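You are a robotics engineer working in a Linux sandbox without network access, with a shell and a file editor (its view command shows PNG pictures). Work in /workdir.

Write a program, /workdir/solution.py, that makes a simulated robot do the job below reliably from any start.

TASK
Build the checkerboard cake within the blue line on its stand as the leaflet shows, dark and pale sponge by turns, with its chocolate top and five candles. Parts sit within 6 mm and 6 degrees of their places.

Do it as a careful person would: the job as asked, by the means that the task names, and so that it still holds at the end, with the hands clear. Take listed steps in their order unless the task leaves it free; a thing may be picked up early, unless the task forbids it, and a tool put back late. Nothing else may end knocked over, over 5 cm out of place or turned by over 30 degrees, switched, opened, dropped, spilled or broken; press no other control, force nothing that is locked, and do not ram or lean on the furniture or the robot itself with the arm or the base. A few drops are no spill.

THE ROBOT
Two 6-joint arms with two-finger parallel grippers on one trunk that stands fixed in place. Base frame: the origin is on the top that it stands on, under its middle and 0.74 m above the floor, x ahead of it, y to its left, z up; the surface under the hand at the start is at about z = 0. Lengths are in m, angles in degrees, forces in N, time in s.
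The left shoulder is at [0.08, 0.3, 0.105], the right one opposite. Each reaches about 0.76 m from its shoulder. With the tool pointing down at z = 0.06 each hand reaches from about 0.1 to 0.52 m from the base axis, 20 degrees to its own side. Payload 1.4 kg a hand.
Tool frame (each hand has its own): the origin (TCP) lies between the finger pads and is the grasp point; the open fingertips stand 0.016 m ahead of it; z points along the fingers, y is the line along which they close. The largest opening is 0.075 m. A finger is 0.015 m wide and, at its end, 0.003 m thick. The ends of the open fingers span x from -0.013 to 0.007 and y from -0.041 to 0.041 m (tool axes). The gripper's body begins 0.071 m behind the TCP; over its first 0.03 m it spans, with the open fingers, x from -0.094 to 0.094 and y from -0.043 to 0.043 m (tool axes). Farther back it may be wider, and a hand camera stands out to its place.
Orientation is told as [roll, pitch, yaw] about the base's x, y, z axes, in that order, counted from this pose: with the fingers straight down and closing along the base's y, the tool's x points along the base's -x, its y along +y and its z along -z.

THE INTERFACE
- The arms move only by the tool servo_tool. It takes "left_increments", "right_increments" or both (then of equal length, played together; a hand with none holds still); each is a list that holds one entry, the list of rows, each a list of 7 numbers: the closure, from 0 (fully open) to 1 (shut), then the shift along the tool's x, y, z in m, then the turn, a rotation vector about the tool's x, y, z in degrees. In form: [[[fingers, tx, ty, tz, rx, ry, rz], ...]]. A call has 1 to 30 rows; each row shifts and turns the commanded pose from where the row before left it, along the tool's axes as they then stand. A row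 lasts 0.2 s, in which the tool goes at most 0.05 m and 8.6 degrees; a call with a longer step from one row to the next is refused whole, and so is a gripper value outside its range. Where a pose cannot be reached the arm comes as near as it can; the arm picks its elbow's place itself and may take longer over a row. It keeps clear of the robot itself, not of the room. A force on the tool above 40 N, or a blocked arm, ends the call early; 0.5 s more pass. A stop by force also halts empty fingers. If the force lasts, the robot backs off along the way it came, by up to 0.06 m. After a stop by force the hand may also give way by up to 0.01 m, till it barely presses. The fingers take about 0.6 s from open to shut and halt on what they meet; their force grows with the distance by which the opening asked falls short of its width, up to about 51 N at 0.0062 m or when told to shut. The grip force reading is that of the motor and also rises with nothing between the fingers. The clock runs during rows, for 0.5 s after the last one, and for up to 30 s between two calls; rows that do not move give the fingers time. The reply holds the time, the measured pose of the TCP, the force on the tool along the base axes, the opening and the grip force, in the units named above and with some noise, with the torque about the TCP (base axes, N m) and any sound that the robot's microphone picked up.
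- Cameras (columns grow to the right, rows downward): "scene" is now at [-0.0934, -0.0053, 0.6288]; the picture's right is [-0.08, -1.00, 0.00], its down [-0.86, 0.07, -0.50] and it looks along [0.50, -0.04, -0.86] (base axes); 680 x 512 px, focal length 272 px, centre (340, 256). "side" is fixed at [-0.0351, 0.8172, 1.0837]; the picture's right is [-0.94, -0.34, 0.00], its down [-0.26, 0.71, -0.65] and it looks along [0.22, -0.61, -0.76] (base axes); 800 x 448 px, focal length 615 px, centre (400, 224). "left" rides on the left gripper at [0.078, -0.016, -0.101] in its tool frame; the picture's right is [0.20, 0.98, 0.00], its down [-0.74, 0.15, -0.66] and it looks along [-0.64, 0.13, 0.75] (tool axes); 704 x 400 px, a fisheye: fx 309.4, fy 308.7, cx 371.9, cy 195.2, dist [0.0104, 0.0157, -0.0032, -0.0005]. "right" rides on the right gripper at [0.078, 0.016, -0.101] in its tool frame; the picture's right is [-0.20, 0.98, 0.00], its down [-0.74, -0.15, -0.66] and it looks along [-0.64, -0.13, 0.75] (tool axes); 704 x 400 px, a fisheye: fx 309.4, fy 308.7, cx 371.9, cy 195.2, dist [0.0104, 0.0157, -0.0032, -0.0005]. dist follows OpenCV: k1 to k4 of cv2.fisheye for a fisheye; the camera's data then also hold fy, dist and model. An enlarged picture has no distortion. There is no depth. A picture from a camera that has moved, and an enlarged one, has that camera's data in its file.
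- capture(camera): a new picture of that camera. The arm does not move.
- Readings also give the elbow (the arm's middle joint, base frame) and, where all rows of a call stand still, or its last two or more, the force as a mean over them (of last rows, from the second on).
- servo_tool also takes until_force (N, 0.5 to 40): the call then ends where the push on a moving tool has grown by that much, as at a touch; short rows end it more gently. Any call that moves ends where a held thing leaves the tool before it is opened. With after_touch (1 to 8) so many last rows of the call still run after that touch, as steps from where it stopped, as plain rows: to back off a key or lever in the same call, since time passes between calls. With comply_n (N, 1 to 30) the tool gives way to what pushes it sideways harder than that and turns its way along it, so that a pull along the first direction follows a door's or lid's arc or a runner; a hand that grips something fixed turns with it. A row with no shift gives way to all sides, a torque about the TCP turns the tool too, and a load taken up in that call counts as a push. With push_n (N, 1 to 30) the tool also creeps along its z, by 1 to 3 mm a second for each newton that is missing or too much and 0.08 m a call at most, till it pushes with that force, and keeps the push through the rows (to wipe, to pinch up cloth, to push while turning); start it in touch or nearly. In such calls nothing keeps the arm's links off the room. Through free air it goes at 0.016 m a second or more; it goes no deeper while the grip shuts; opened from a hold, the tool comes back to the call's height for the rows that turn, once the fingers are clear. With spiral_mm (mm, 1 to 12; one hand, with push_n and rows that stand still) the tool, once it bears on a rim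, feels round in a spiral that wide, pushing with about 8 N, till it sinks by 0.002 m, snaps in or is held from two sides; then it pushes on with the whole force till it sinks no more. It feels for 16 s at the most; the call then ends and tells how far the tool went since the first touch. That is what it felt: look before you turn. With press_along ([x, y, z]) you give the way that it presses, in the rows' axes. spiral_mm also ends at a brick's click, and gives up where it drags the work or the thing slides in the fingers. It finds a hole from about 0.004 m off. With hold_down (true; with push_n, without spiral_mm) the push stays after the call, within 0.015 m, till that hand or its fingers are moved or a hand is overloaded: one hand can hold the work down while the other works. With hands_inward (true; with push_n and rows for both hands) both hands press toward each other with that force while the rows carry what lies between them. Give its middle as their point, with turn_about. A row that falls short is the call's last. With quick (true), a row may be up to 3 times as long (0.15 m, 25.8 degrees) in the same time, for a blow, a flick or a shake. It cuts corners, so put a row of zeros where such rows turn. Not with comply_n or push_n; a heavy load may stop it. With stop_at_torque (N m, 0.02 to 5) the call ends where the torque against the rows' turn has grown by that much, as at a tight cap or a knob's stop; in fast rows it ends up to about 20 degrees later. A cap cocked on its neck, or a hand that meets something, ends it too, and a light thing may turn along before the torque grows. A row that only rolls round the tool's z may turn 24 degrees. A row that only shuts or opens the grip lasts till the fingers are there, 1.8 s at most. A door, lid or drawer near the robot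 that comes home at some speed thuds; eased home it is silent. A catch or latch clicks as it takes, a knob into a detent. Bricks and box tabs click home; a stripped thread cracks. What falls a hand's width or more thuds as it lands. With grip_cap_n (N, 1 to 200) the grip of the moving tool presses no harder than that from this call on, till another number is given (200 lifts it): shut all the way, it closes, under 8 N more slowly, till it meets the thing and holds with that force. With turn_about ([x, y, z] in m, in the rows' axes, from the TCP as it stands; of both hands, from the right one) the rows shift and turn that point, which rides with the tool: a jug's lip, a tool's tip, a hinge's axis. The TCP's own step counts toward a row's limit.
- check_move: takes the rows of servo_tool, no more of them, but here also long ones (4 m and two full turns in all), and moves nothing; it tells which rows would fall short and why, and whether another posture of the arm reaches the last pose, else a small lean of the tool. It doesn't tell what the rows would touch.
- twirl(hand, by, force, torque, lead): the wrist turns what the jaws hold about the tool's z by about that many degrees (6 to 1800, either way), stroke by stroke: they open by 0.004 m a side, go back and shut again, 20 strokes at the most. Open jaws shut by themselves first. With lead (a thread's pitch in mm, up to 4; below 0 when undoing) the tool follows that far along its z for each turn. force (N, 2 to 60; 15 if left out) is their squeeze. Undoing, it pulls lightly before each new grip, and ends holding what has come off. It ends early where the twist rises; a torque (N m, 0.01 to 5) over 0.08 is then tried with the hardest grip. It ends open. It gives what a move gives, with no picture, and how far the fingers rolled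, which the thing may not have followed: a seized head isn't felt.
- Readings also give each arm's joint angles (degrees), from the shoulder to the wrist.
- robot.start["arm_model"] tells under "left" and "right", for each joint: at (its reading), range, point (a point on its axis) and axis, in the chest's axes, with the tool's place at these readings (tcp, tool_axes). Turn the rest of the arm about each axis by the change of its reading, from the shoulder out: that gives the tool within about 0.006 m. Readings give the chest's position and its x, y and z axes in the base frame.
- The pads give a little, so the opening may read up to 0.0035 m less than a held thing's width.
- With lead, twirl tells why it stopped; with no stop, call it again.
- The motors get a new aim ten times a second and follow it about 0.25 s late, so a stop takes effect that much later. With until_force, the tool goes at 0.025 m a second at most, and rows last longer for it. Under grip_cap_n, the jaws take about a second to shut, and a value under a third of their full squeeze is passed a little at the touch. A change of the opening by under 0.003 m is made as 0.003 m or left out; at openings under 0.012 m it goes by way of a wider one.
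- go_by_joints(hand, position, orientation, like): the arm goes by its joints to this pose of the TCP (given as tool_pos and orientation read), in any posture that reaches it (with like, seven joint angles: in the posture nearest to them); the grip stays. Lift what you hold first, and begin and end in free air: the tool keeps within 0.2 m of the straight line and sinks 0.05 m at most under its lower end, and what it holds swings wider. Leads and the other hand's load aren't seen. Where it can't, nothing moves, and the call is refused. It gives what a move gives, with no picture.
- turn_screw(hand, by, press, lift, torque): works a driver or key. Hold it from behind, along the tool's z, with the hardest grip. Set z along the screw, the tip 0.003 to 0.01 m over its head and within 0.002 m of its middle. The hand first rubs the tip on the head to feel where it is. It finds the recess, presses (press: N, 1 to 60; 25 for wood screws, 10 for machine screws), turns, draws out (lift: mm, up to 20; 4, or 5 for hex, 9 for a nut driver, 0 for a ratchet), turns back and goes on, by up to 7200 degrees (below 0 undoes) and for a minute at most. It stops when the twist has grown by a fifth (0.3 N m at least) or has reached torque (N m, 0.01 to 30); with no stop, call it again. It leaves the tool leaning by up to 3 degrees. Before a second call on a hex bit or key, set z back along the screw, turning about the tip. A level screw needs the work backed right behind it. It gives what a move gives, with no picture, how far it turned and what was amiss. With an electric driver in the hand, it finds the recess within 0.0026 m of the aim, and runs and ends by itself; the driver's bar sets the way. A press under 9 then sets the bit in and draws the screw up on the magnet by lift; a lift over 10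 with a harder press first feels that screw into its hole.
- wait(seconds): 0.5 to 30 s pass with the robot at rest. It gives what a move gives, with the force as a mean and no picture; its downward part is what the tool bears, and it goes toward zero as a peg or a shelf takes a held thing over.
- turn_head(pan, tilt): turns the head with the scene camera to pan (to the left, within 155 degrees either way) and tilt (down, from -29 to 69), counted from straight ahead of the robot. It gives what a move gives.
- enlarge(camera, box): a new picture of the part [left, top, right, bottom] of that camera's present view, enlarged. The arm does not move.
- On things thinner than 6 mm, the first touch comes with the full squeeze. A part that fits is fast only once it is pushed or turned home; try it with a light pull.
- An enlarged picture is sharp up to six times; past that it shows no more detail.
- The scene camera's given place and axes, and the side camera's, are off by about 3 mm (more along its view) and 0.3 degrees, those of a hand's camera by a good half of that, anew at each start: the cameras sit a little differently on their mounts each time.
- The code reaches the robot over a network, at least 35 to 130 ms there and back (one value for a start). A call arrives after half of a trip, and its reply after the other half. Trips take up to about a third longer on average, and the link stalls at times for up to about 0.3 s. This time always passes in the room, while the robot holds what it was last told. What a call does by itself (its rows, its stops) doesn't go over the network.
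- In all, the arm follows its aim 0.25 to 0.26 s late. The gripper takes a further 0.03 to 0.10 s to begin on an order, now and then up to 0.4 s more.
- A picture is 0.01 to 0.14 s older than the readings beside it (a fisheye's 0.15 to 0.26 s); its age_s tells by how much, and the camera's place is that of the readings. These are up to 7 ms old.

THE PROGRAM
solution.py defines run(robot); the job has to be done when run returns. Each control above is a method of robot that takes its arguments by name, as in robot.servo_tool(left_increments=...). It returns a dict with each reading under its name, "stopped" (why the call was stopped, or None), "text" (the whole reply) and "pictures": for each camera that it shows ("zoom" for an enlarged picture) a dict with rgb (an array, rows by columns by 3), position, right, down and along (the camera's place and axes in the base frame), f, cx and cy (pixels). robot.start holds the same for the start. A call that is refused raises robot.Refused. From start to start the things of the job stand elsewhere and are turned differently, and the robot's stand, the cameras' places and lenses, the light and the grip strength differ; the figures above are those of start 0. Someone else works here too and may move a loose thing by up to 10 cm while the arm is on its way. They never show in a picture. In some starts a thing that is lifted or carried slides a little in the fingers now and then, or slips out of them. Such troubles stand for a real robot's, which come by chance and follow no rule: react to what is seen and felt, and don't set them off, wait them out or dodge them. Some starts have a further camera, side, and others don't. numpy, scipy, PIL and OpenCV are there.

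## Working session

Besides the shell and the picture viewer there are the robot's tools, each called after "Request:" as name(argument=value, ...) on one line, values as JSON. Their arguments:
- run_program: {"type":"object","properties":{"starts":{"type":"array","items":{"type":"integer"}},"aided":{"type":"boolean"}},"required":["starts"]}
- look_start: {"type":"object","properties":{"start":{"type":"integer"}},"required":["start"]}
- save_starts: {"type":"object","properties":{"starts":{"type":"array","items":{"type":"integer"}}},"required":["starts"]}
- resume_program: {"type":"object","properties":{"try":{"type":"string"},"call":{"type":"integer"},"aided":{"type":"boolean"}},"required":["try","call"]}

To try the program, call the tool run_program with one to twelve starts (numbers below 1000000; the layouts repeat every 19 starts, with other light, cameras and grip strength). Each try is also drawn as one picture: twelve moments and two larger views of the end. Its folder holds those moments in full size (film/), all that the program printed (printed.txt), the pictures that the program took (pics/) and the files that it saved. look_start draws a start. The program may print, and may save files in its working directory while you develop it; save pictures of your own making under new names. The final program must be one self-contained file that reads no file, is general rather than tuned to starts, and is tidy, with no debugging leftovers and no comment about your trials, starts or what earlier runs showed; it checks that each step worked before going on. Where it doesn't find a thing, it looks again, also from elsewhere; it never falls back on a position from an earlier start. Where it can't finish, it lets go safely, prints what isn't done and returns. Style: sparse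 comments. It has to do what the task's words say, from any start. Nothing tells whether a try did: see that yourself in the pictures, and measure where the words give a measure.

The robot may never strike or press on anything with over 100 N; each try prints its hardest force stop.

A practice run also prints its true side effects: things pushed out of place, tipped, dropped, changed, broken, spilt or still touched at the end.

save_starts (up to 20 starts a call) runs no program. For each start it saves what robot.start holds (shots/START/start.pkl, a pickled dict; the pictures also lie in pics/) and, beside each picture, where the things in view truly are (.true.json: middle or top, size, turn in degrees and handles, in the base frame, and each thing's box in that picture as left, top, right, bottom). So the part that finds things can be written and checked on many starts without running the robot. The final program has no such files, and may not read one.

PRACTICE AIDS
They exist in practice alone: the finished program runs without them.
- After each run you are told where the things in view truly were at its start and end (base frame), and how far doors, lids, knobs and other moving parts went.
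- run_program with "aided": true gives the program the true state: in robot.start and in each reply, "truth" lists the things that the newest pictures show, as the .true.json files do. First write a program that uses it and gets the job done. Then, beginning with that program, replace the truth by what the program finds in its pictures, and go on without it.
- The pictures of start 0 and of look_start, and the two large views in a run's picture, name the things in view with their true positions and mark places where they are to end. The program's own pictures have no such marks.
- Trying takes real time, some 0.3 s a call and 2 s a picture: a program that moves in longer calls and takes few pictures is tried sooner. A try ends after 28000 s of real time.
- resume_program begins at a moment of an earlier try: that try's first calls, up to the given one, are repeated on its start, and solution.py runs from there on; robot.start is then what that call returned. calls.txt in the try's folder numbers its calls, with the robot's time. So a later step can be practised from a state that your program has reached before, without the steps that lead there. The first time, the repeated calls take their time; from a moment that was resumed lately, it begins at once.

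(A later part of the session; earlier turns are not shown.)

```bash
cd /workdir; cat src/a_geom.py src/d_table.py src/z_run.py
```

```text
"""Builds the checkerboard cake: three sponge layers, the chocolate top and five candles.

The head camera maps the table. Every grasp and every placement is then measured in the hand camera by fitting
the parts' known shapes to their edges, because the arms' readings are too coarse for the fits between the parts.
"""
from collections import namedtuple
from contextlib import suppress

import cv2
import numpy as np
from scipy.ndimage import gaussian_filter1d, maximum_filter
from scipy.optimize import least_squares
from scipy.spatial.transform import Rotation

UP = np.array([0., 0., 1.])
DOWN = np.diag([-1., 1., -1.])
BOARD_Z, RACK_Z, PLATE_Z = 0.014, 0.019, 0.054
LAYER, BEVEL = 0.026, 0.002
SPONGE = {'large': (0.0487, 0.072), 'small': (0.0245, 0.0474), 'round': (0., 0.0234)}
LINE_R, PLATE_R = 0.0767, 0.096
DISC_R, DISC_H, KNOB_R, KNOB_H = 0.073, 0.005, 0.019, 0.023
HOLE_R, HOLE_H, HOLE_DEPTH = 0.00433, 0.0208, 0.0158
HOLES = np.array([[0.0541 * np.cos(a), 0.0541 * np.sin(a), HOLE_H] for a in np.arange(5) * 0.4 * np.pi])
CANDLE_R, CANDLE_L, SOCKET = 0.00392, 0.07, 0.018
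STRIPE, BLUE_SHARE = 0.0152, 0.6

# Upright tubes (x, y, inner radius, outer radius, foot, top) that make up each thing.
TUBES = {kind: [(0, 0, r, R, BEVEL, LAYER - BEVEL), (0, 0, r and r + BEVEL, R - BEVEL, 0, LAYER)]
         for kind, (r, R) in SPONGE.items()}
TUBES['stand'] = [(0, 0, 0, PLATE_R, BOARD_Z - PLATE_Z, 0)]
TUBES['top'] = [(0, 0, 0, DISC_R, 0, DISC_H), (0, 0, 0, KNOB_R, 0, KNOB_H), (0, 0, 0, 0.008, 0, KNOB_H + 0.004)]
TUBES['top'] += [(x, y, 0, r, 0, h) for x, y, _ in HOLES for r, h in ((0.013, 0.013), (0.008, HOLE_H))]
TUBES['candle'] = [(0, 0, 0, CANDLE_R, 0, CANDLE_L - 0.001), (0, 0, 0, 0.0005, 0, CANDLE_L + 0.007)]
TUBES['hole'] = [(0, 0, HOLE_R, HOLE_R + 0.001, 0, HOLE_DEPTH)]
TUBES['post'] = [(0, 0, 0, 0.045, 0, 0.15)]
TUBES['holder'] = [(0, 0, 0, 0.025, BOARD_Z - RACK_Z, 0.015)]
NOUNS = {'large': 'large ring', 'small': 'small ring'}


class Trouble(Exception):
    """A step did not work."""


def norm(v):
    return np.linalg.norm(v, axis=-1)


def unit(v):
    return v / np.maximum(norm(v), 1e-12)[..., None]


def ramp(x, lo, hi):
    return np.clip((x - lo) / (hi - lo), 0, 1)


def wrap(degrees, period=360):
    return (degrees + period / 2) % period - period / 2


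def turn(v):
    return Rotation.from_rotvec(v).as_matrix()


def turn_vector(R):
    return Rotation.from_matrix(R).as_rotvec()


def angle(a, b):
    return np.degrees(np.arctan2(norm(np.cross(a, b)), np.dot(a, b)))


def align(a, b):
    """The smallest rotation that takes direction a to direction b."""
    return turn(unit(np.cross(a, b)) * np.radians(angle(a, b)))


def heading(v):
    return np.degrees(np.arctan2(v[1], v[0]))


def attitude(yaw, lean):
    """Tool axes, with the fingers leaning away from the hand's camera."""
    return Rotation.from_euler('yz', [-lean, yaw], degrees=True).as_matrix() @ DOWN


class Pose:
    def __init__(self, p, R=np.eye(3)):
        self.p, self.R = np.array(p, float), np.array(R, float)

    def __mul__(self, other):
        return Pose(self.at(other.p), self.R @ other.R)

    @property
    def axis(self):
        return self.R[:, 2]

    def at(self, points):
        return self.p + np.asarray(points) @ self.R.T

    def local(self, points):
        return (np.asarray(points) - self.p) @ np.linalg.inv(self.R).T

    def inverse(self):
        return Pose(self.local(0 * UP), np.linalg.inv(self.R))

    def shifted(self, step):
        return Pose(self.p + step, self.R)

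    def spun(self, degrees):
        return Pose(self.p, self.R @ turn(UP * np.radians(degrees)))

    def towards(self, other, share):
        return Pose(self.p + share * (other.p - self.p), self.R @ turn(share * turn_vector(self.R.T @ other.R)))


class Thing:
    """A part, with the pose of the middle of its foot (for the stand: of its plate)."""

    def __init__(self, kind, tone, pose):
        self.kind, self.tone, self.pose = kind, tone, pose

    def __str__(self):
        return f'{self.tone} {NOUNS.get(self.kind, self.kind)}' if self.tone else self.kind

    def put(self, pose):
        return Thing(self.kind, self.tone, pose)

    @property
    def radius(self):
        return TUBES[self.kind][0][3]

    def gap(self, points):
        """Distance of each point from the thing."""
        P = self.pose.local(points)
        x, y, r, R, z0, z1 = np.array(TUBES[self.kind]).T
        rho = np.hypot(P[..., :1] - x, P[..., 1:2] - y)
        side = np.maximum(rho - R, np.where(r > 0, r - rho, -1))
        along = np.maximum(P[..., 2:] - z1, z0 - P[..., 2:])
        return (np.hypot(np.maximum(side, 0), np.maximum(along, 0)) + np.minimum(np.maximum(side, along), 0)).min(-1)

    def entry(self, eye, points, slack=0.0004):
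        """Where the line from the eye through each point enters the thing: 1 is at the point, infinity is never."""
        o = self.pose.local(eye)
        dx, dy, dz = (self.pose.local(points) - o).T[..., None] + 1e-9
        x, y, r, R, z0, z1 = np.array(TUBES[self.kind]).T
        a, b = (z0 + slack - o[2]) / dz, (z1 - slack - o[2]) / dz
        flat = dx ** 2 + dy ** 2
        middle = ((x - o[0]) * dx + (y - o[1]) * dy) / flat
        miss = (o[0] + middle * dx - x) ** 2 + (o[1] + middle * dy - y) ** 2
        inner, outer = (np.sqrt(np.maximum(radius ** 2 - miss, 0) / flat) for radius in (r + slack * (r > 0), R - slack))
        start, end = np.maximum(np.minimum(a, b), middle - outer), np.minimum(np.maximum(a, b), middle + outer)
        start = np.where(abs(start - middle) < inner, middle + inner, start)
        return np.where((start < end) & (end > 0), start, np.inf).min(1)

    def hull(self):
        a = np.linspace(0, 2 * np.pi, 8 if self.kind == 'candle' else 32, endpoint=False)
        _, _, _, R, z0, z1 = TUBES[self.kind][0]
        return self.pose.at(np.vstack([np.c_[R * np.cos(a), R * np.sin(a), z + 0 * a] for z in (z0, z1)]))


# ---------------------------------------------------------------- the table

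LAYERS = [[('large', a), ('small', b), ('round', a)] for a, b in (('dark', 'pale'), ('pale', 'dark'), ('dark', 'pale'))]
PARTS = [*LAYERS[0], *LAYERS[1], *LAYERS[2], ('top', 'dark')] + [('candle', None)] * 5


class Table:
    """Keeps the map of the table and moves the arms over it."""

    def __init__(self, robot):
        self.robot = robot
        self.arms = [Arm(robot, side) for side in ('right', 'left')]
        self.head = robot.start['pictures']['scene']
        self.gain = white_balance(View(self.head), 0.)
        self.cake = [Thing('stand', None, Pose([0.42, -0.15, PLATE_Z]))]
        self.fixed = [Thing('post', None, Pose(p)) for p in (0 * UP, *(arm.foot for arm in self.arms))]
        self.loose, self.stray = [], None
        # The board is laid out around the place where the stand is first seen, and reaches as far as the parts lie.
        self.middle, self.ends = None, []

    @property
    def stand(self):
        return self.cake[0]

    def others(self, *skip):
        return [thing for thing in self.loose + self.cake if thing not in skip]

    def room(self, points, *skip):
        """The least distance of these points from the board, the leaflet and all things but the skipped ones."""
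        x, _, z = points.T
        middle = self.middle or self.stand.pose.p[0]
        gaps = [z.min(), np.hypot(np.maximum(middle - 0.21 - x, 0), np.maximum(z - BOARD_Z, 0)).min(),
                (middle + np.minimum(0.13 + 0.55 * z, 0.2) - x).min()]
        for thing in self.others(*skip) + self.fixed:
            near = points[norm(points[:, :2] - thing.pose.p[:2]) < thing.radius + 0.08]
            gaps += [thing.gap(near).min()] if len(near) else []
        return min(gaps)

    def travel(self, arm, goal, margin=0.02):
        """Takes the hand to these joint angles, over whatever lies between."""
        points = arm.points(arm.width)
        if arm.held:
            points = np.vstack([points, arm.held.hull()])
        low = min(arm.tool(q).p[2] for q in (arm.aim, goal))
        best = None
        for level in np.arange(low, 0.32, 0.015):
            ends = [arm.raised(q, level) for q in (arm.aim, goal)]
            count = int(abs(ends[1] - ends[0]).max() / 2) + 2
            gap = min(self.room(arm.tool(q).at(points)) for q in np.linspace(*ends, count))
            if best is None or gap > best[0]:
                best = gap, ends
            if gap >= margin + 0.015 * bool(arm.held):
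                break
        arm.play(arm.steps([*best[1], goal], 0.02 if arm.held else 0.035))

    def park(self, arm, swing=40., reach=0.27):
        """Holds the hand high, turned outward by `swing` degrees."""
        swing *= np.sign(arm.foot[1])
        pose = Pose(arm.foot, turn(UP * np.radians(swing))) * Pose([reach, 0, 0.23], attitude(0, 38))
        goal = arm.solve(pose, -2)
        if abs(goal - arm.aim).max() > 6:
            self.travel(arm, goal, 0.04 if self.middle else 0.15)

    def scene(self, centre, span):
        """An enlarged picture from the head of the place within `span` of `centre`."""
        ray = centre - self.head['position']
        self.robot.turn_head(pan=float(heading(ray)), tilt=float(min(angle(ray, ray * [1, 1, 0]), 68)))
        half = min(self.head['f'] * span / norm(ray), 330)
        cx, cy = self.head['cx'], self.head['cy']
        box = [int(v) for v in (cx - half, cy - 0.75 * half, cx + half, cy + 0.75 * half)]
        view = View(self.robot.enlarge(camera='scene', box=box)['pictures']['zoom'], self.gain)
        view.cover([block for arm in self.arms for block in arm.blocks()])
        return view

    def missing(self):
        wanted = PARTS[len(self.cake) - 1:]
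        for thing in self.loose:
            wanted.remove((thing.kind, thing.tone))
        return wanted

    def inspect(self, arm, point, twist=0.):
        """A picture of this point from the hand, held well above it."""
        ray = (point - arm.foot) * [1, 1, 0]
        height = max(0.16, max(thing.hull()[:, 2].max() for thing in self.cake) + 0.07)
        for reach in np.arange(np.clip(norm(ray) - 0.035, 0.28, 0.45), 0.2, -0.02):
            for lean in range(16, 50, 4):
                goal = arm.solve(Pose(arm.foot + unit(ray) * reach + height * UP, attitude(heading(ray) + twist, lean)))
                if goal is not None:
                    self.travel(arm, goal, 0.035)
                    return arm.look()[0]
        raise Trouble(f'the {arm.side} hand cannot get a view')

    def fit_cake(self, views, place, hiding=(), shift=0.005):
        """Fits the outside of the cake, thought to stand level at this place, to the pictures."""
        level, from_hand = Pose(place) * self.stand.pose.inverse(), views[0].dist is not None
        outer, inner = [], list(hiding)
        for thing in self.cake:
            fitted = thing.kind in ('stand', 'large') or thing.kind == 'top' and from_hand
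            (outer if fitted else inner).append(thing.put(level * thing.pose))
        return Fit(views, outer, inner, shift, 0.7)

    def move_cake(self, pose, first=0):
        """Records a new pose for one part of the cake, which takes the later ones along."""
        motion = pose * self.cake[first].pose.inverse()
        for thing in self.cake[first:]:
            thing.pose = motion * thing.pose

    def close_up(self):
        return self.scene(self.stand.pose.p + 0.055 * UP, 0.155)

    def sight_cake(self, aside=0., least=80):
        """One look for the stand from the head. Gives the picture and the stand's pose, or None."""
        centre = np.array([0.38, self.stand.pose.p[1] + aside, PLATE_Z])
        view = self.scene(centre, 0.28)
        places = [p for _, p in candidates(view, 'stand', None, centre, 0.25, PLATE_Z)]
        for place in [self.stand.pose.p] * bool(self.middle) + places:
            fit = self.fit_cake([view], place, shift=0.015)
            note('  stand', fit.quality, fit.count, fit.pose.p * 1e3, miss(fit.things[0]))  #dev
            if fit.quality > 0.6 and fit.count > least:
                return view, levelled(fit.pose, view.eye, PLATE_Z)
        return view, None

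    def find_cake(self):
        """Finds the stand, and what is on it, moving the arms out of the line of sight if need be."""
        for swing in (40, 0, -30):
            for arm in self.arms:
                self.park(arm, swing)
            for aside in (0, 0.3, -0.3, 0.6):
                view, pose = self.sight_cake(aside)
                if pose:
                    self.move_cake(pose)
                    self.gain, self.middle = white_balance(view, pose.p[1]), self.middle or pose.p[0]
                    return
        raise Trouble('the stand is nowhere to be seen')

    def scan(self, centre):
        """The loose parts in one picture from the head, as (score, thing)."""
        view = self.scene(centre, 0.28)
        view.cover([thing.hull() for thing in self.cake + [self.stray] if thing])
        found = []
        for kind, tone in set(PARTS[len(self.cake) - 1:]):
            if kind == 'candle':
                for score, thing in upright_candles(view, centre, 0.25, RACK_Z):
                    fit = fit_part([view], thing, self.cake, 0.002, 1.)
                    note('  candle?', thing.pose.p * 1e3, score, fit.quality, fit.count)  #dev
                    found += [(100 * score, thing)] * bool(fit.quality > 0.4 and fit.count > 20)
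                continue
            for fit in detect(view, kind, tone, centre, 0.25, [BOARD_Z], self.cake):
                pose = fit.pose
                if angle(pose.axis, UP) < 5:
                    pose = levelled(pose, view.eye, BOARD_Z if pose.p[0] > self.middle - 0.232 else 0.)
                if self.room(pose.p[None] + 0.03 * UP) > 0 and abs(fit.pose.p[2] - 0.015) < 0.035:
                    found.append((fit.quality * fit.count * (2 if kind == 'round' else 1), fit.things[0].put(pose)))
        return found

    def survey(self):
        """Maps the loose parts anew, moving the arms out of the line of sight till all have been seen well."""
        self.loose, found = [], [(1e4, self.stray)] * bool(self.stray)
        for arm in self.arms:
            self.park(arm)
        rounds = [(None, 0, 0, y) for y in (0, 0.3, -0.3)]
        rounds += [(arm, *place, np.sign(arm.foot[1]) * 0.3) for arm in self.arms for place in ((-50, 0.42), (0, 0.27))]
        for index, (arm, swing, reach, y) in enumerate(rounds):
            if arm:
                self.park(arm, swing, reach)
            self.loose = []
            found += self.scan(np.array([0.32, self.stand.pose.p[1] + y, 0.02]))
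            weakest = 1000
            for score, thing in sorted(found, key=lambda f: -f[0]):
                apart = all(norm((thing.pose.p - other.pose.p)[:2]) > 0.7 * max(thing.radius + other.radius, 0.03)
                            for other in self.loose)
                if apart and (thing.kind, thing.tone) in self.missing():
                    self.loose.append(thing)
                    weakest = min(weakest, score)
            note('survey', index, len(self.missing()), weakest)  #dev
            if not self.missing() and weakest > 60:
                break
        for arm in self.arms:
            self.park(arm)
        self.ends = self.ends or sorted(thing.pose.p[1] for thing in self.others())
        self.fixed += [Thing('holder', None, thing.pose) for thing in self.loose if thing.kind == 'candle'
                       and all(norm(thing.pose.p - other.pose.p) > 0.01 for other in self.fixed)]
        for t in self.loose: note(' ', t, t.pose.p * 1e3, angle(t.pose.axis, UP), miss(t))  #dev

    def calibrate(self, arm):
        """Compares what the hand's camera sees of the larger things with the map, from several poses."""
        marks = [self.stand] + [thing for thing in self.loose if thing.kind != 'candle' and thing.pose.axis[2] > 0.9999]
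        large = sorted((mark for mark in marks if mark.radius > 0.06), key=lambda m: norm(m.pose.p - arm.foot))
        views = []
        for mark, twist in [(mark, twist) for mark in large[:3] for twist in (-25, 25)]:
            view = self.inspect(arm, mark.pose.p, twist)
            views.append(view)
            span = 0.025 if len(arm.sightings) > 3 else 0.06
            for thing in marks:
                if angle(thing.pose.p - view.eye, view.pose.axis) < 40:
                    feet = thing.pose.p[2] + np.array([0, -0.25, 0.25]) * span
                    fits = detect(view, thing.kind, thing.tone, thing.pose.p, span, feet, self.others(thing), 1)
                    if fits and fits[0].quality > 0.6 and fits[0].count > 50:
                        seen = view.pose.inverse() * fits[0].pose
                        arm.sightings.append((arm.q, seen, thing.pose.p, 0.006 + 3 * fits[0].spread[3:5].max()))
                        note('  learn', thing, fits[0].quality, fits[0].count, (fits[0].pose.p - thing.pose.p) * 1e3, np.degrees(fits[0].pose.axis[:2]))  #dev
            arm.learn()
        arm.find_tips(views)
        arm.learn()
        note('calibrated', arm.side, arm.error * np.repeat([1, 1e3], [6, 3]))  #dev
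        if len(arm.sightings) < 3:
            arm.sightings = []
            raise Trouble(f'the {arm.side} hand camera does not find the parts')
def run(robot):
    baker = Baker(robot)
    for _ in range(14):
        try:
            baker.take_stock()
            if baker.done:
                print('The cake is finished.')
                return
            while not baker.done:
                baker.add()
        except (Trouble, robot.Refused) as trouble:
            print(f'Setback: {trouble}.')
    try:
        baker.free_hands()
        for arm in baker.arms:
            baker.park(arm)
    except (Trouble, robot.Refused) as trouble:
        print(f'The hands could not be cleared: {trouble}.')
    print('Not done:', ', '.join(str(Thing(*part, None)) for part in PARTS[len(baker.cake) - 1:]) or 'the last check')
```

```bash
cd /workdir; cat src/e_baker.py
```

```text
# ---------------------------------------------------------------- the job

Hold = namedtuple('Hold', 'height ready width asked force free')
# Height of the pads over the part's foot; opening on the way in, on the part and as asked; force; opening to let go.
# Large rings are taken by the wall, small ones from inside, and rounds by their upper half, which stays above the ring.
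HOLDS = {'large': Hold(0.0085, 0.043, 0.0233, 0., 9., 0.033), 'small': Hold(0.0105, 0.012, 0.030, 0.035, 200., 0.018),
         'round': Hold(0.0195, 0.066, 0.0468, 0.0385, 200., 0.053), 'top': Hold(0.0145, 0.058, 0.038, 0., 6., 0.048),
         'candle': Hold(0.048, 0.03, 0.0078, 0., 8., 0.02)}
# Heights over a part's place: where it is lined up, then the stops on its way down. It is let go at the last.
STOPS = {'large': (0.007, -0.001), 'small': (0.033, 0.016, 0.001), 'round': (0.031, 0.016), 'top': (0.008, -0.003),
         'candle': (0.022, 0.01, 0.003)}
EASE = {'large': (0., 0.002), 'small': (0., 0.002), 'round': (0.0015, 0.0008), 'top': (0., 0.002), 'candle': (0.0006, 0.0012)}
SOFT = ('large', 'round', 'top')
NESTED = ('small', 'round', 'candle')
LIFT = 0.04
LEVEL = np.array([0.002, 0.002, 1e-5])
SPINS = np.arange(-180, 180, 12)
Plan = namedtuple('Plan', 'cost arm thing grip')


class Baker(Table):
    """Plans the grips and moves the parts."""

    def __init__(self, robot):
        super().__init__(robot)
        self.tries, self.failed = 0, []

    def grips(self, kind):
        """Tool poses that hold this kind of part, in the part's axes, each with its cost."""
        for lean in range(-24 if kind == 'small' else 0, 48, 4):
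            for side in (np.mean(SPONGE[kind]) * np.array([1, -1]) if kind == 'large' else [0]):
                yield Pose([0, side, HOLDS[kind].height], attitude(0, lean)) * Pose(-PAD), ((lean - 12) / 14) ** 2

    def approach(self, arm, thing, pose, grip, spins, width, watched=False):
        """The easiest spin of the grip about the thing at this pose, as (cost, grip), or None."""
        options, points, spare = [], arm.points(max(width, HOLDS[thing.kind].width)), 0 if arm.held else 3
        for spin in spins:
            tool = pose.spun(spin) * grip
            if abs(wrap(heading(tool.axis - tool.R[:, 0]) - heading(pose.p - arm.foot))) < 110:
                joints = [arm.solve(tool, spare), arm.solve(tool.shifted(LIFT * pose.axis), spare - 1.5)]
                if joints[0] is not None and joints[1] is not None:
                    parallax = angle(pose.p - self.head['position'], pose.p - tool.at(arm.lens.p))
                    cost = ((joints[0][4:] / [25, 60]) ** 2).sum() + ramp(joints[0][2], 60, 30)
                    cost += 3 * sum(norm(tool.p - other.p) < 0.03 and norm(turn_vector(tool.R.T @ other.R)) < 0.45
                                    for other in self.failed if not arm.held)
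                    options.append((cost + 2 * watched * ramp(parallax, 28, 8), tool, joints))
        best = None
        for cost, tool, joints in sorted(options, key=lambda option: option[0]):
            if best and cost > best[0]:
                break
            play = min(leeway(q) for q in joints)
            cost += 8 * ramp(self.room(tool.shifted(0.01 * UP).at(points), thing), 0.011, 0.002) ** 2
            cost += 6 * ramp(play, 0.02, 0.008) ** 2
            if (not best or cost < best[0]) and play > 0.008 and self.room(tool.at(points), thing) > 0.001:
                best = cost, pose.inverse() * tool
        return best

    def arrival(self, arm, thing, grip, goal):
        """The easiest way to stand at the goal with the thing in this grip, as (cost, grip), or None."""
        spins = np.arange(5) * 72 if thing.kind == 'top' else SPINS
        return self.approach(arm, thing, goal, grip, spins, HOLDS[thing.kind].free, thing.kind != 'small')

    def overhang(self, thing):
        """The shift that gets a thing out from under the stand's plate."""
        away = (thing.pose.p - self.stand.pose.p) * [1, 1, 0]
        depth = PLATE_R + thing.radius + 0.006 - norm(away)
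        return unit(away) * max(depth, 0) * (thing.pose.p[2] < PLATE_Z - LAYER)

    def plan(self, thing, goal):
        """The easiest way to bring the thing to this goal in one go."""
        plans = [Plan(np.inf, None, thing, None)]
        for arm in self.arms:
            for grip, cost in self.grips(thing.kind):
                pick = self.approach(arm, thing, thing.pose, grip, SPINS, HOLDS[thing.kind].ready)
                place = pick and self.arrival(arm, thing, pick[1], goal)
                if place:
                    cost += pick[0] + place[0] + (not arm.sightings) + 2 * self.overhang(thing).any()
                    plans.append(Plan(cost, arm, thing, pick[1]))
        return min(plans, key=lambda plan: plan.cost)

    def free_spots(self, thing, apart=0.03):
        """Places on the board where the thing would fit, the nearest and roomiest first."""
        rows = np.arange(self.middle - 0.2 + thing.radius, self.middle + 0.04, 0.01)
        grid = ground_points(rows, np.arange(self.ends[0], self.ends[-1] + 0.005, 0.01), BOARD_Z).reshape(-1, 3)
        gaps = np.min([norm((grid - other.pose.p)[:, :2]) - other.radius for other in self.others(thing) + self.fixed], 0)
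        gaps -= thing.radius
        spots = []
        for i in np.argsort(norm(grid - thing.pose.p) + 6 * np.maximum(0.03 - gaps, 0)):
            if gaps[i] > 0.005 and all(norm(grid[i] - spot.p) > apart for spot in spots):
                spots.append(Pose(grid[i]))
        return spots

    def route(self, thing, goal):
        """The easiest way to the goal, as (cost, plan, the spot where the thing is put down on the way, or None)."""
        direct = self.plan(thing, goal)
        routes = [(direct.cost, direct, None)]
        for spot in self.free_spots(thing, 0.07)[:10] if direct.cost > 6 else []:
            first = self.plan(thing, spot)
            if first.arm:
                pose, thing.pose = thing.pose, spot
                routes.append((first.cost + self.plan(thing, goal).cost + 3, first, spot))
                thing.pose = pose
        return min(routes, key=lambda route: route[0])

    def locate(self, arm, thing, tilt, first=False):
        """Measures a thing where it is expected."""
        guess, shift = thing, 0.003 if thing.kind == 'candle' else 0.008
        views = arm.look(*[thing] * (thing.kind == 'candle' and not first))
        if thing.kind == 'candle' and first:
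            for _, seen in upright_candles(views[0], thing.pose.p, 0.02, thing.pose.p[2])[:1]:
                guess = seen
        fit = fit_part(views, guess, self.others(thing), shift, tilt)
        note('  locate', thing, fit.quality, fit.count, (fit.pose.p - thing.pose.p) * 1e3, np.degrees(fit.pose.axis[:2]), fit.spread[:3] * 1e3, miss(fit.things[0]))  #dev
        if fit.quality < 0.45 or fit.count < 25:
            raise Trouble(f'the {thing} is not where it was')
        R = align(thing.pose.axis, fit.pose.axis) @ thing.pose.R
        thing.pose = fit.pose if thing.kind == 'top' else Pose(fit.pose.p, R)

    def watch(self, arm, *also):
        """Pictures of the held part. A candle is too slim to be measured without enlarging."""
        return arm.look(*[arm.load, *also] * (arm.held.kind == 'candle'))

    def check_hold(self, arm, views, first=False, sunk=False):
        """Measures how the thing sits in the fingers, in which it may have slid or swung.

        Too little is seen of a part that has sunk into its hole to search for it: it is only followed.
        """
        kind = arm.held.kind
        good = 0.6 if kind in ('top', 'candle') else 0.7

        def attempt(change, shift, tilt, wind=True):
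            held = arm.held.put(arm.pose * Pose(PAD) * change * Pose(-PAD) * arm.held.pose)
            return fit_part(views, held, self.others(), shift, tilt, arm.pose, arm.squash, wind)

        steady = kind in ('round', 'candle') and not first
        fit = attempt(Pose(0 * UP), *((0.0006, 2.) if steady else (0.002, 4.)), first)
        if not sunk and (fit.quality < good or norm(fit.pose.p - arm.load.pose.p) > (0.0008 if steady else 0.002)):
            sag = -0.005 * arm.pose.R[2]
            droop = np.array([np.sign(arm.held.pose.p[1]), 0, 0] if kind == 'large' else [0, 1, 0])
            angles = (0, 10, 25, 45, 70, 90) if kind == 'large' else (0, 8, -8, 20, -20, 35, -35)
            fits = [attempt(Pose(sag * (a == 0 or kind == 'large'), turn(np.radians(a) * droop)), 0.003, 8.) for a in angles]
            note('  slid?', fit.quality, fit.count, [(round(f.quality, 2), int(f.count)) for f in fits])  #dev
            best = max(fits, key=lambda fit: fit.quality ** 2 * fit.count)
            fit = best if best.quality ** 2 * best.count > 1.15 * fit.quality ** 2 * fit.count else fit
        note('  held', fit.quality, fit.count, (arm.pose.local(fit.pose.p) - arm.held.pose.p) * 1e3, np.degrees(fit.pose.axis[:2]), fit.spread[:3] * 1e3, arm.width * 1e3, fit.squash, miss(fit.things[0]))  #dev
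        if (fit.quality < 0.5 * good or fit.count < 15) and not (sunk and kind == 'round'):
            raise Trouble(f'the {arm.held} is not seen in the hand')
        arm.held.pose, arm.squash = arm.pose.inverse() * fit.pose, fit.squash

    def holding(self, arm):
        width = HOLDS[arm.held.kind].width
        return 0.026 < arm.width < 0.0335 if arm.held.kind == 'small' else 0.6 * width - 0.0012 < arm.width < width + 0.004

    def reach_for(self, arm, thing, grip):
        """Brings the open fingers around the thing."""
        tilt = 6. if thing.kind == 'small' or thing.pose.axis[2] < 0.9999 else 1.5 if thing.kind == 'candle' else 0.7
        arm.closure = 1 - HOLDS[thing.kind].ready / OPEN
        self.travel(arm, arm.reach((thing.pose * grip).shifted(LIFT * thing.pose.axis)))
        _, stand = self.sight_cake(least=50)
        if stand and norm(stand.p - self.stand.pose.p) > 0.025:
            raise Trouble('the stand has been moved')
        self.locate(arm, thing, tilt, True)
        self.failed.append(thing.pose * grip)
        for height in (0.026, 0):
            arm.settle((thing.pose * grip).shifted(height * thing.pose.axis), 0.0012 + height / 20)
            self.locate(arm, thing, tilt)
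        if norm(arm.pose.p - thing.pose.at(grip.p)) > 0.005:
            raise Trouble(f'the fingers are not around the {thing}')
        self.failed.pop()

    def pick(self, arm, thing, grip):
        hold = HOLDS[thing.kind]
        self.reach_for(arm, thing, grip)
        if thing.kind == 'round':
            # Shut in one go, the fingers would overshoot and dent the sponge.
            arm.fingers(hold.asked + 0.005, hold.force)
        arm.fingers(hold.asked, hold.force)
        note('  gripped', arm.width * 1e3, Log.me.last[arm.side + '_grip_force'])  #dev
        self.loose.remove(thing)
        self.stray = None
        arm.held, arm.bias = thing.put(arm.pose.inverse() * thing.pose), np.zeros(3)
        arm.squash = min(arm.width / hold.width, 0.92) if thing.kind in SOFT else None
        if not self.holding(arm):
            raise Trouble(f'the fingers missed the {thing}')
        if self.overhang(thing).any():
            arm.move(arm.tool(arm.aim).shifted(self.overhang(thing) + 0.003 * UP), 0.004)
        arm.move(arm.tool(arm.aim).shifted(0.03 * thing.pose.axis))
        self.check_hold(arm, self.watch(arm), True)
        pad, meant = arm.held.pose.local(PAD), grip.at(PAD)
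        note('  slid', (norm(pad[:2]) - norm(meant[:2])) * 1e3, (pad[2] - meant[2]) * 1e3)  #dev
        if np.hypot(norm(pad[:2]) - norm(meant[:2]), pad[2] - meant[2]) > 0.008 and thing.kind != 'candle':
            raise Trouble(f'the {thing} has slid in the fingers')

    def release(self, arm):
        """Lets go, backs off and returns the thing at the pose where it was left."""
        thing = arm.load
        arm.fingers(HOLDS[thing.kind].free)
        self.back_off(arm)
        return thing

    def back_off(self, arm):
        arm.held = None
        arm.play(arm.steps([arm.raised(arm.aim, arm.pose.p[2] + h) for h in (0.018, 0.035)], 0.012))

    def set_down(self, arm, spots):
        """Puts the held thing on the first of these spots that the hand can reach, as level as it can."""
        grip = arm.held.pose.inverse()
        tilt = align(UP, arm.load.pose.axis)
        for share in (0, 0.3, 0.6, 1):
            for spot in spots:
                thing = arm.held.put(Pose(spot.p, turn(share * turn_vector(tilt))))
                goal = thing.pose.shifted((spot.p[2] - thing.hull()[:, 2].min()) * UP)
                way = self.arrival(arm, arm.held, grip, goal.shifted(0.003 * UP))
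                if way:
                    self.travel(arm, arm.reach((goal * way[1]).shifted(0.03 * UP)))
                    with suppress(Trouble):
                        self.check_hold(arm, self.watch(arm))
                    arm.ease((spot.p[2] - arm.load.hull()[:, 2].min()) * UP, pace=0.003)
                    thing = self.release(arm)
                    self.loose.append(thing.put(Pose(np.r_[thing.pose.p[:2], spot.p[2]], align(thing.pose.axis, UP) @ thing.pose.R)))
                    return
        raise Trouble(f'there is no place to put the {arm.held} down')

    def goal(self):
        """Where the next part belongs. The candles go in from the far side on."""
        index, level = len(self.cake) - 1, self.stand.pose.R
        kind = PARTS[index][0]
        if kind == 'candle':
            holes = self.cake[10].pose.at(HOLES - HOLE_DEPTH * UP)
            foot = min((arm.foot for arm in self.arms), key=lambda foot: norm(foot - self.stand.pose.p))
            empty = [hole for hole in holes if all(norm(hole - candle.pose.p) > 0.02 for candle in self.cake[11:])]
            return Pose(max(empty, key=lambda hole: norm(hole - foot)), level)
        if kind in ('small', 'round'):
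            return Pose(self.cake[-1].pose.p, level)
        return self.stand.pose * Pose(index // 3 * LAYER * UP)

    def check_cake(self, views, hiding):
        """Measures where the cake is, and where the part that takes the next one lies within it."""
        fit = self.fit_cake(views, self.stand.pose.p, hiding)
        note('  cake', fit.quality, fit.count, (fit.pose.p - self.stand.pose.p) * 1e3, np.degrees(fit.pose.axis[:2]), fit.spread[:3] * 1e3, miss(fit.things[0]))  #dev
        if fit.quality > 0.4:
            self.move_cake(fit.pose)
        elif not any(thing.kind == 'top' for thing in hiding) or fit.count > 40 * fit.quality:
            raise Trouble('the cake is not where it was')
        last = self.cake[:11][-1]
        if last.kind in ('large', 'small', 'top'):
            fit = Fit(views, [last], hiding + self.others(last), LEVEL, 0.01, COARSE[1:])
            note('  last', fit.quality, fit.count, (fit.pose.p - last.pose.p) * 1e3, 'rel', self.stand.pose.local(fit.pose.p) * 1e3, heading(fit.pose.R[:, 0]), fit.spread[:3] * 1e3, miss(fit.things[0]))  #dev
            if fit.quality > 0.4:
                self.move_cake(fit.pose, self.cake.index(last))

    def top_layer(self):
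        """The sponges that are open to view."""
        return self.cake[(len(self.cake) - 2) // 3 * 3 + 1:] if 1 < len(self.cake) < 11 else []

    def seat(self, view):
        """Adds the next part to the cake if the picture shows it in its place."""
        kind, tone = PARTS[len(self.cake) - 1]
        goal, nested = self.goal(), kind in NESTED
        shift = np.array([0.0003, 0.0003, 0.005] if nested else [0.004, 0.004, 0.0006])
        fit = fit_part([view], Thing(kind, tone, goal), self.others(), shift, 3.)
        off = goal.local(fit.pose.p)
        askew = max(angle(fit.pose.axis, goal.axis), abs(heading(goal.R.T @ fit.pose.R[:, 0])) * (kind == 'top'))
        self.cake.append(fit.things[0].put(Pose(goal.at(off * [1, 1, 0]), align(fit.pose.axis, goal.axis) @ fit.pose.R)))
        shares = [colour_share(view, part, self.others(part)) for part in self.top_layer()]
        note('  seat', fit.quality, fit.count, off * 1e3, askew, np.array(shares) * 100, miss(fit.things[0]))  #dev
        placed = norm(off) < (0.004 if nested else min(0.002 + 0.0005 * self.tries, 0.0042)) and askew < (6 if nested else 3)
        if placed and fit.quality > (0.25 if nested else 0.5) and min(shares, default=1) > 0.9:
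            self.tries, self.failed = 0, []
            return True
        self.cake.pop()
        return False

    def find_place(self, views, load):
        """Where the pictures show the place for this held part."""
        self.check_cake(views, [load])
        if load.kind == 'candle':
            fit = Fit(views[-1:], [Thing('hole', None, self.goal())], [load, *self.cake[11:]], LEVEL / 2, 0.01, FINE[2:])
            note('  hole', fit.quality, fit.count, (fit.pose.p - self.goal().p) * 1e3)  #dev
            if fit.quality > 0.5 and fit.count > 20:
                return fit.pose
        return self.goal()

    def measure(self, arm, sunk=False):
        """The poses of the held part and of its place, from one and the same view."""
        views = self.watch(arm, Thing('hole', None, self.goal()))
        self.check_hold(arm, views, sunk=sunk)
        load = arm.load.put(squashed(arm.pose, arm.squash or 1) * arm.load.pose)
        return arm.load.pose, self.find_place(views, load).shifted(-arm.bias)

    def cross_check(self, arm, held, goal, resting=False):
        """Corrects the place by a picture from the head, above all along the hand camera's line of sight."""
        view, record = self.close_up(), [thing.pose for thing in self.cake]
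        load = arm.held.put(squashed(arm.pose, arm.squash or 1) * held)
        with suppress(Trouble):
            shift = self.find_place([view], load).p - goal.p
            seen = arm.held.put(held.shifted(shift))
            for _ in range(2):
                fit = fit_part([view], seen, self.others(), 0.002, 0.5, arm.pose.shifted(shift), arm.squash)
                seen = fit.things[0]
            ray, sight = unit(held.p - view.eye), unit(held.p - arm.pose.at(arm.lens.p))
            across = np.eye(3) - np.outer(ray, ray)
            gap = np.r_[across @ (seen.pose.p - held.p - shift), resting * (goal.p - held.p)[2]]
            known = np.vstack([across, resting * UP])
            doubt = np.outer(sight, sight) + np.eye(3) * {'top': 1., 'large': 0.4}.get(load.kind, 0.02)
            step = doubt @ known.T @ np.linalg.solve(known @ doubt @ known.T + 0.015 * np.eye(4), gap)
            note('  cross', fit.quality, fit.count, 'gap', gap * 1e3, 'step', step * 1e3, 'parallax', angle(ray, sight), fit.squash)  #dev
            if fit.quality > 0.5 and fit.count > 25 and norm(arm.bias + step) < (0.01 if load.kind == 'top' else 0.006):
                arm.bias, goal = arm.bias + step, goal.shifted(-step)
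        for thing, pose in zip(self.cake, record):
            thing.pose = pose
        return goal

    def line_up(self, arm, hover):
        kind = arm.held.kind
        within = 0.0007 if kind in ('round', 'candle') else 0.0009
        for attempt in range(8):
            held, goal = self.measure(arm)
            if attempt == 1 and kind != 'small':
                goal = self.cross_check(arm, held, goal)
            error = goal.local(held.p) - hover * UP
            R = goal.spun(72 * round(heading(held.R[:, 0]) / 72)).R if kind == 'top' else align(held.axis, goal.axis) @ held.R
            askew = np.degrees(norm(turn_vector(held.R.T @ R)))
            note(' error', error * 1e3, askew, true_rel(arm.load, self))  #dev
            if attempt and norm(error[:2]) < within * (1 + attempt / 6) and abs(error[2]) < 0.003 and askew < 1.5 + attempt / 6:
                return held, goal
            arm.settle(Pose(goal.at(hover * UP), R) * arm.held.pose.inverse(), 0.8 * within)
        raise Trouble(f'the {arm.held} cannot be lined up')

    def lower(self, arm, held, goal, attempt):
        """Lowers the lined-up part and tells whether it can be let go there."""
        kind = arm.held.kind
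        _, *stops = STOPS[kind]
        for stop in stops + 2 * stops[-1:]:
            height = stop
            if kind == 'round':
                # The fingertips must be able to open above the ring.
                tips = held.local(arm.pose.at(arm.points(arm.width)))[:, 2].min()
                height = max(stop, LAYER + 0.004 - tips)
            arm.ease(goal.at(height * UP) - held.p, *EASE[kind])
            try:
                held, goal = self.measure(arm, kind in NESTED)
            except Trouble:
                return False
            if kind == 'top':
                # The top hides nearly all of the cake from the hand.
                goal = self.cross_check(arm, held, goal, resting=True)
            *aside, above = goal.local(held.p) - height * UP
            tilt = angle(held.axis, goal.axis)
            note(' down', (goal.local(held.p) - height * UP) * 1e3, tilt, height * 1e3, true_rel(arm.load, self))  #dev
            if norm(aside) > (0.003 if kind in NESTED else 0.0016 + 0.0006 * attempt):
                return False
            if above > 0.006 or tilt > (2.6 if kind == 'round' else 6) or height > stop + 0.004:
                return False
            if stop == stops[-1] and -0.003 < above < {'round': 0.002, 'top': 0.005}.get(kind, 0.0035):
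                return True
        return False

    def place(self, arm):
        hover, *stops = STOPS[arm.held.kind]
        goal = self.goal()
        way = self.arrival(arm, arm.held, arm.held.pose.inverse(), goal.shifted((max(stops[-1], 0) + 0.003) * UP))
        if not way:
            raise Trouble(f'the {arm.held} cannot be put in its place as it is held')
        self.travel(arm, arm.reach((goal * way[1]).shifted((hover + 0.018) * UP)))
        for attempt in range(4):
            if self.lower(arm, *self.line_up(arm, hover), attempt):
                thing = self.release(arm)
                self.tries += 1
                self.loose.append(thing)
                view = self.inspect(arm, goal.p)
                self.loose.remove(thing)
                self.check_cake([view], [thing.put(self.goal())])
                if not self.seat(view):
                    raise Trouble(f'the {thing} has not stayed in its place')
                return
            lift = hover + 0.004 - self.goal().local(arm.load.pose.p)[2]
            arm.move(arm.tool(arm.aim).shifted(max(lift, 0.005) * UP))
        raise Trouble(f'the {arm.held} does not go down into its place')

    def add(self):
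        """Fetches the next part and puts it in its place, or on a spot from where it can be put there."""
        kind, tone = PARTS[len(self.cake) - 1]
        goal = self.goal().shifted(max(STOPS[kind][-1], 0) * UP)
        things = [self.stray] if self.stray else [thing for thing in self.loose if (thing.kind, thing.tone) == (kind, tone)]
        routes = [self.route(thing, goal) for thing in things]
        cost, plan, spot = min(routes, key=lambda route: route[0], default=(np.inf, None, None))
        if cost == np.inf:
            raise Trouble(f'no {Thing(kind, tone, goal)} is within reach')
        note('PLAN', plan.thing, plan.arm.side, cost, 'lean', angle(plan.grip.axis, -UP), spot and spot.p)  #dev
        for arm in self.arms:
            if arm is not plan.arm:
                self.park(arm)
        if not plan.arm.sightings:
            self.calibrate(plan.arm)
            return
        self.pick(plan.arm, plan.thing, plan.grip)
        if spot:
            self.set_down(plan.arm, [spot])
        else:
            self.place(plan.arm)

    def free_hands(self):
        for arm in self.arms:
            if arm.held and self.holding(arm):
                self.set_down(arm, self.free_spots(arm.load))
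            elif arm.held:
                self.release(arm)
            elif arm.pose.p[2] < 0.08:
                self.back_off(arm)

    def find_stray(self, view):
        """The next part, if it lies on the stand or on the cake, but not in its place."""
        kind, tone = PARTS[len(self.cake) - 1]
        if kind == 'candle':
            return None
        goal = self.goal().p
        feet = goal[2] + LAYER * np.array([0.5, 1] if kind in NESTED else [0])
        for fit in detect(view, kind, tone, goal, 0.08, feet, self.cake, 3, 12.):
            thing = fit.things[0]
            note('  stray?', fit.quality, fit.count, (fit.pose.p - goal) * 1e3, angle(fit.pose.axis, UP), miss(thing))  #dev
            if abs(fit.pose.p[2] - feet[0]) < 0.03 and (kind == 'top' or colour_share(view, thing, self.cake) > 0.8):
                flat = angle(fit.pose.axis, UP) < 4 and abs(fit.pose.p[2] - feet[-1]) < 0.015
                return thing.put(levelled(fit.pose, view.eye, feet[-1])) if flat else thing

    def review(self):
        """Compares the record of the cake with a close picture from the head."""
        view = self.close_up()
        self.loose, self.stray = [], None
        with suppress(Trouble):
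            self.check_cake([view], [])
        self.move_cake(levelled(self.stand.pose, view.eye, PLATE_Z))
        for candle in self.cake[11:]:
            fit = fit_part([view], candle, self.others(candle), 0.001, 3.)
            note('  review', fit.quality, fit.count, (fit.pose.p - candle.pose.p) * 1e3, angle(fit.pose.axis, UP), 'blue', blue_share(view, candle))  #dev
            if fit.quality < 0.25 and blue_share(view, candle) < 0.15:
                self.cake.remove(candle)
        if self.done or self.seat(view):
            return
        self.stray = self.find_stray(view)
        for part in self.top_layer():
            share = colour_share(view, part, self.others(part) + [self.stray] * bool(self.stray))
            note('  review', part, share)  #dev
            if share < 0.5 and not self.stray:
                del self.cake[self.cake.index(part):]
                self.stray = self.find_stray(view)
                break

    def take_stock(self):
        """Frees the hands and finds out how things stand."""
        self.free_hands()
        self.find_cake()
        self.review()
        if not self.done:
            self.survey()

    @property
    def done(self):
        return len(self.cake) > len(PARTS)
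```

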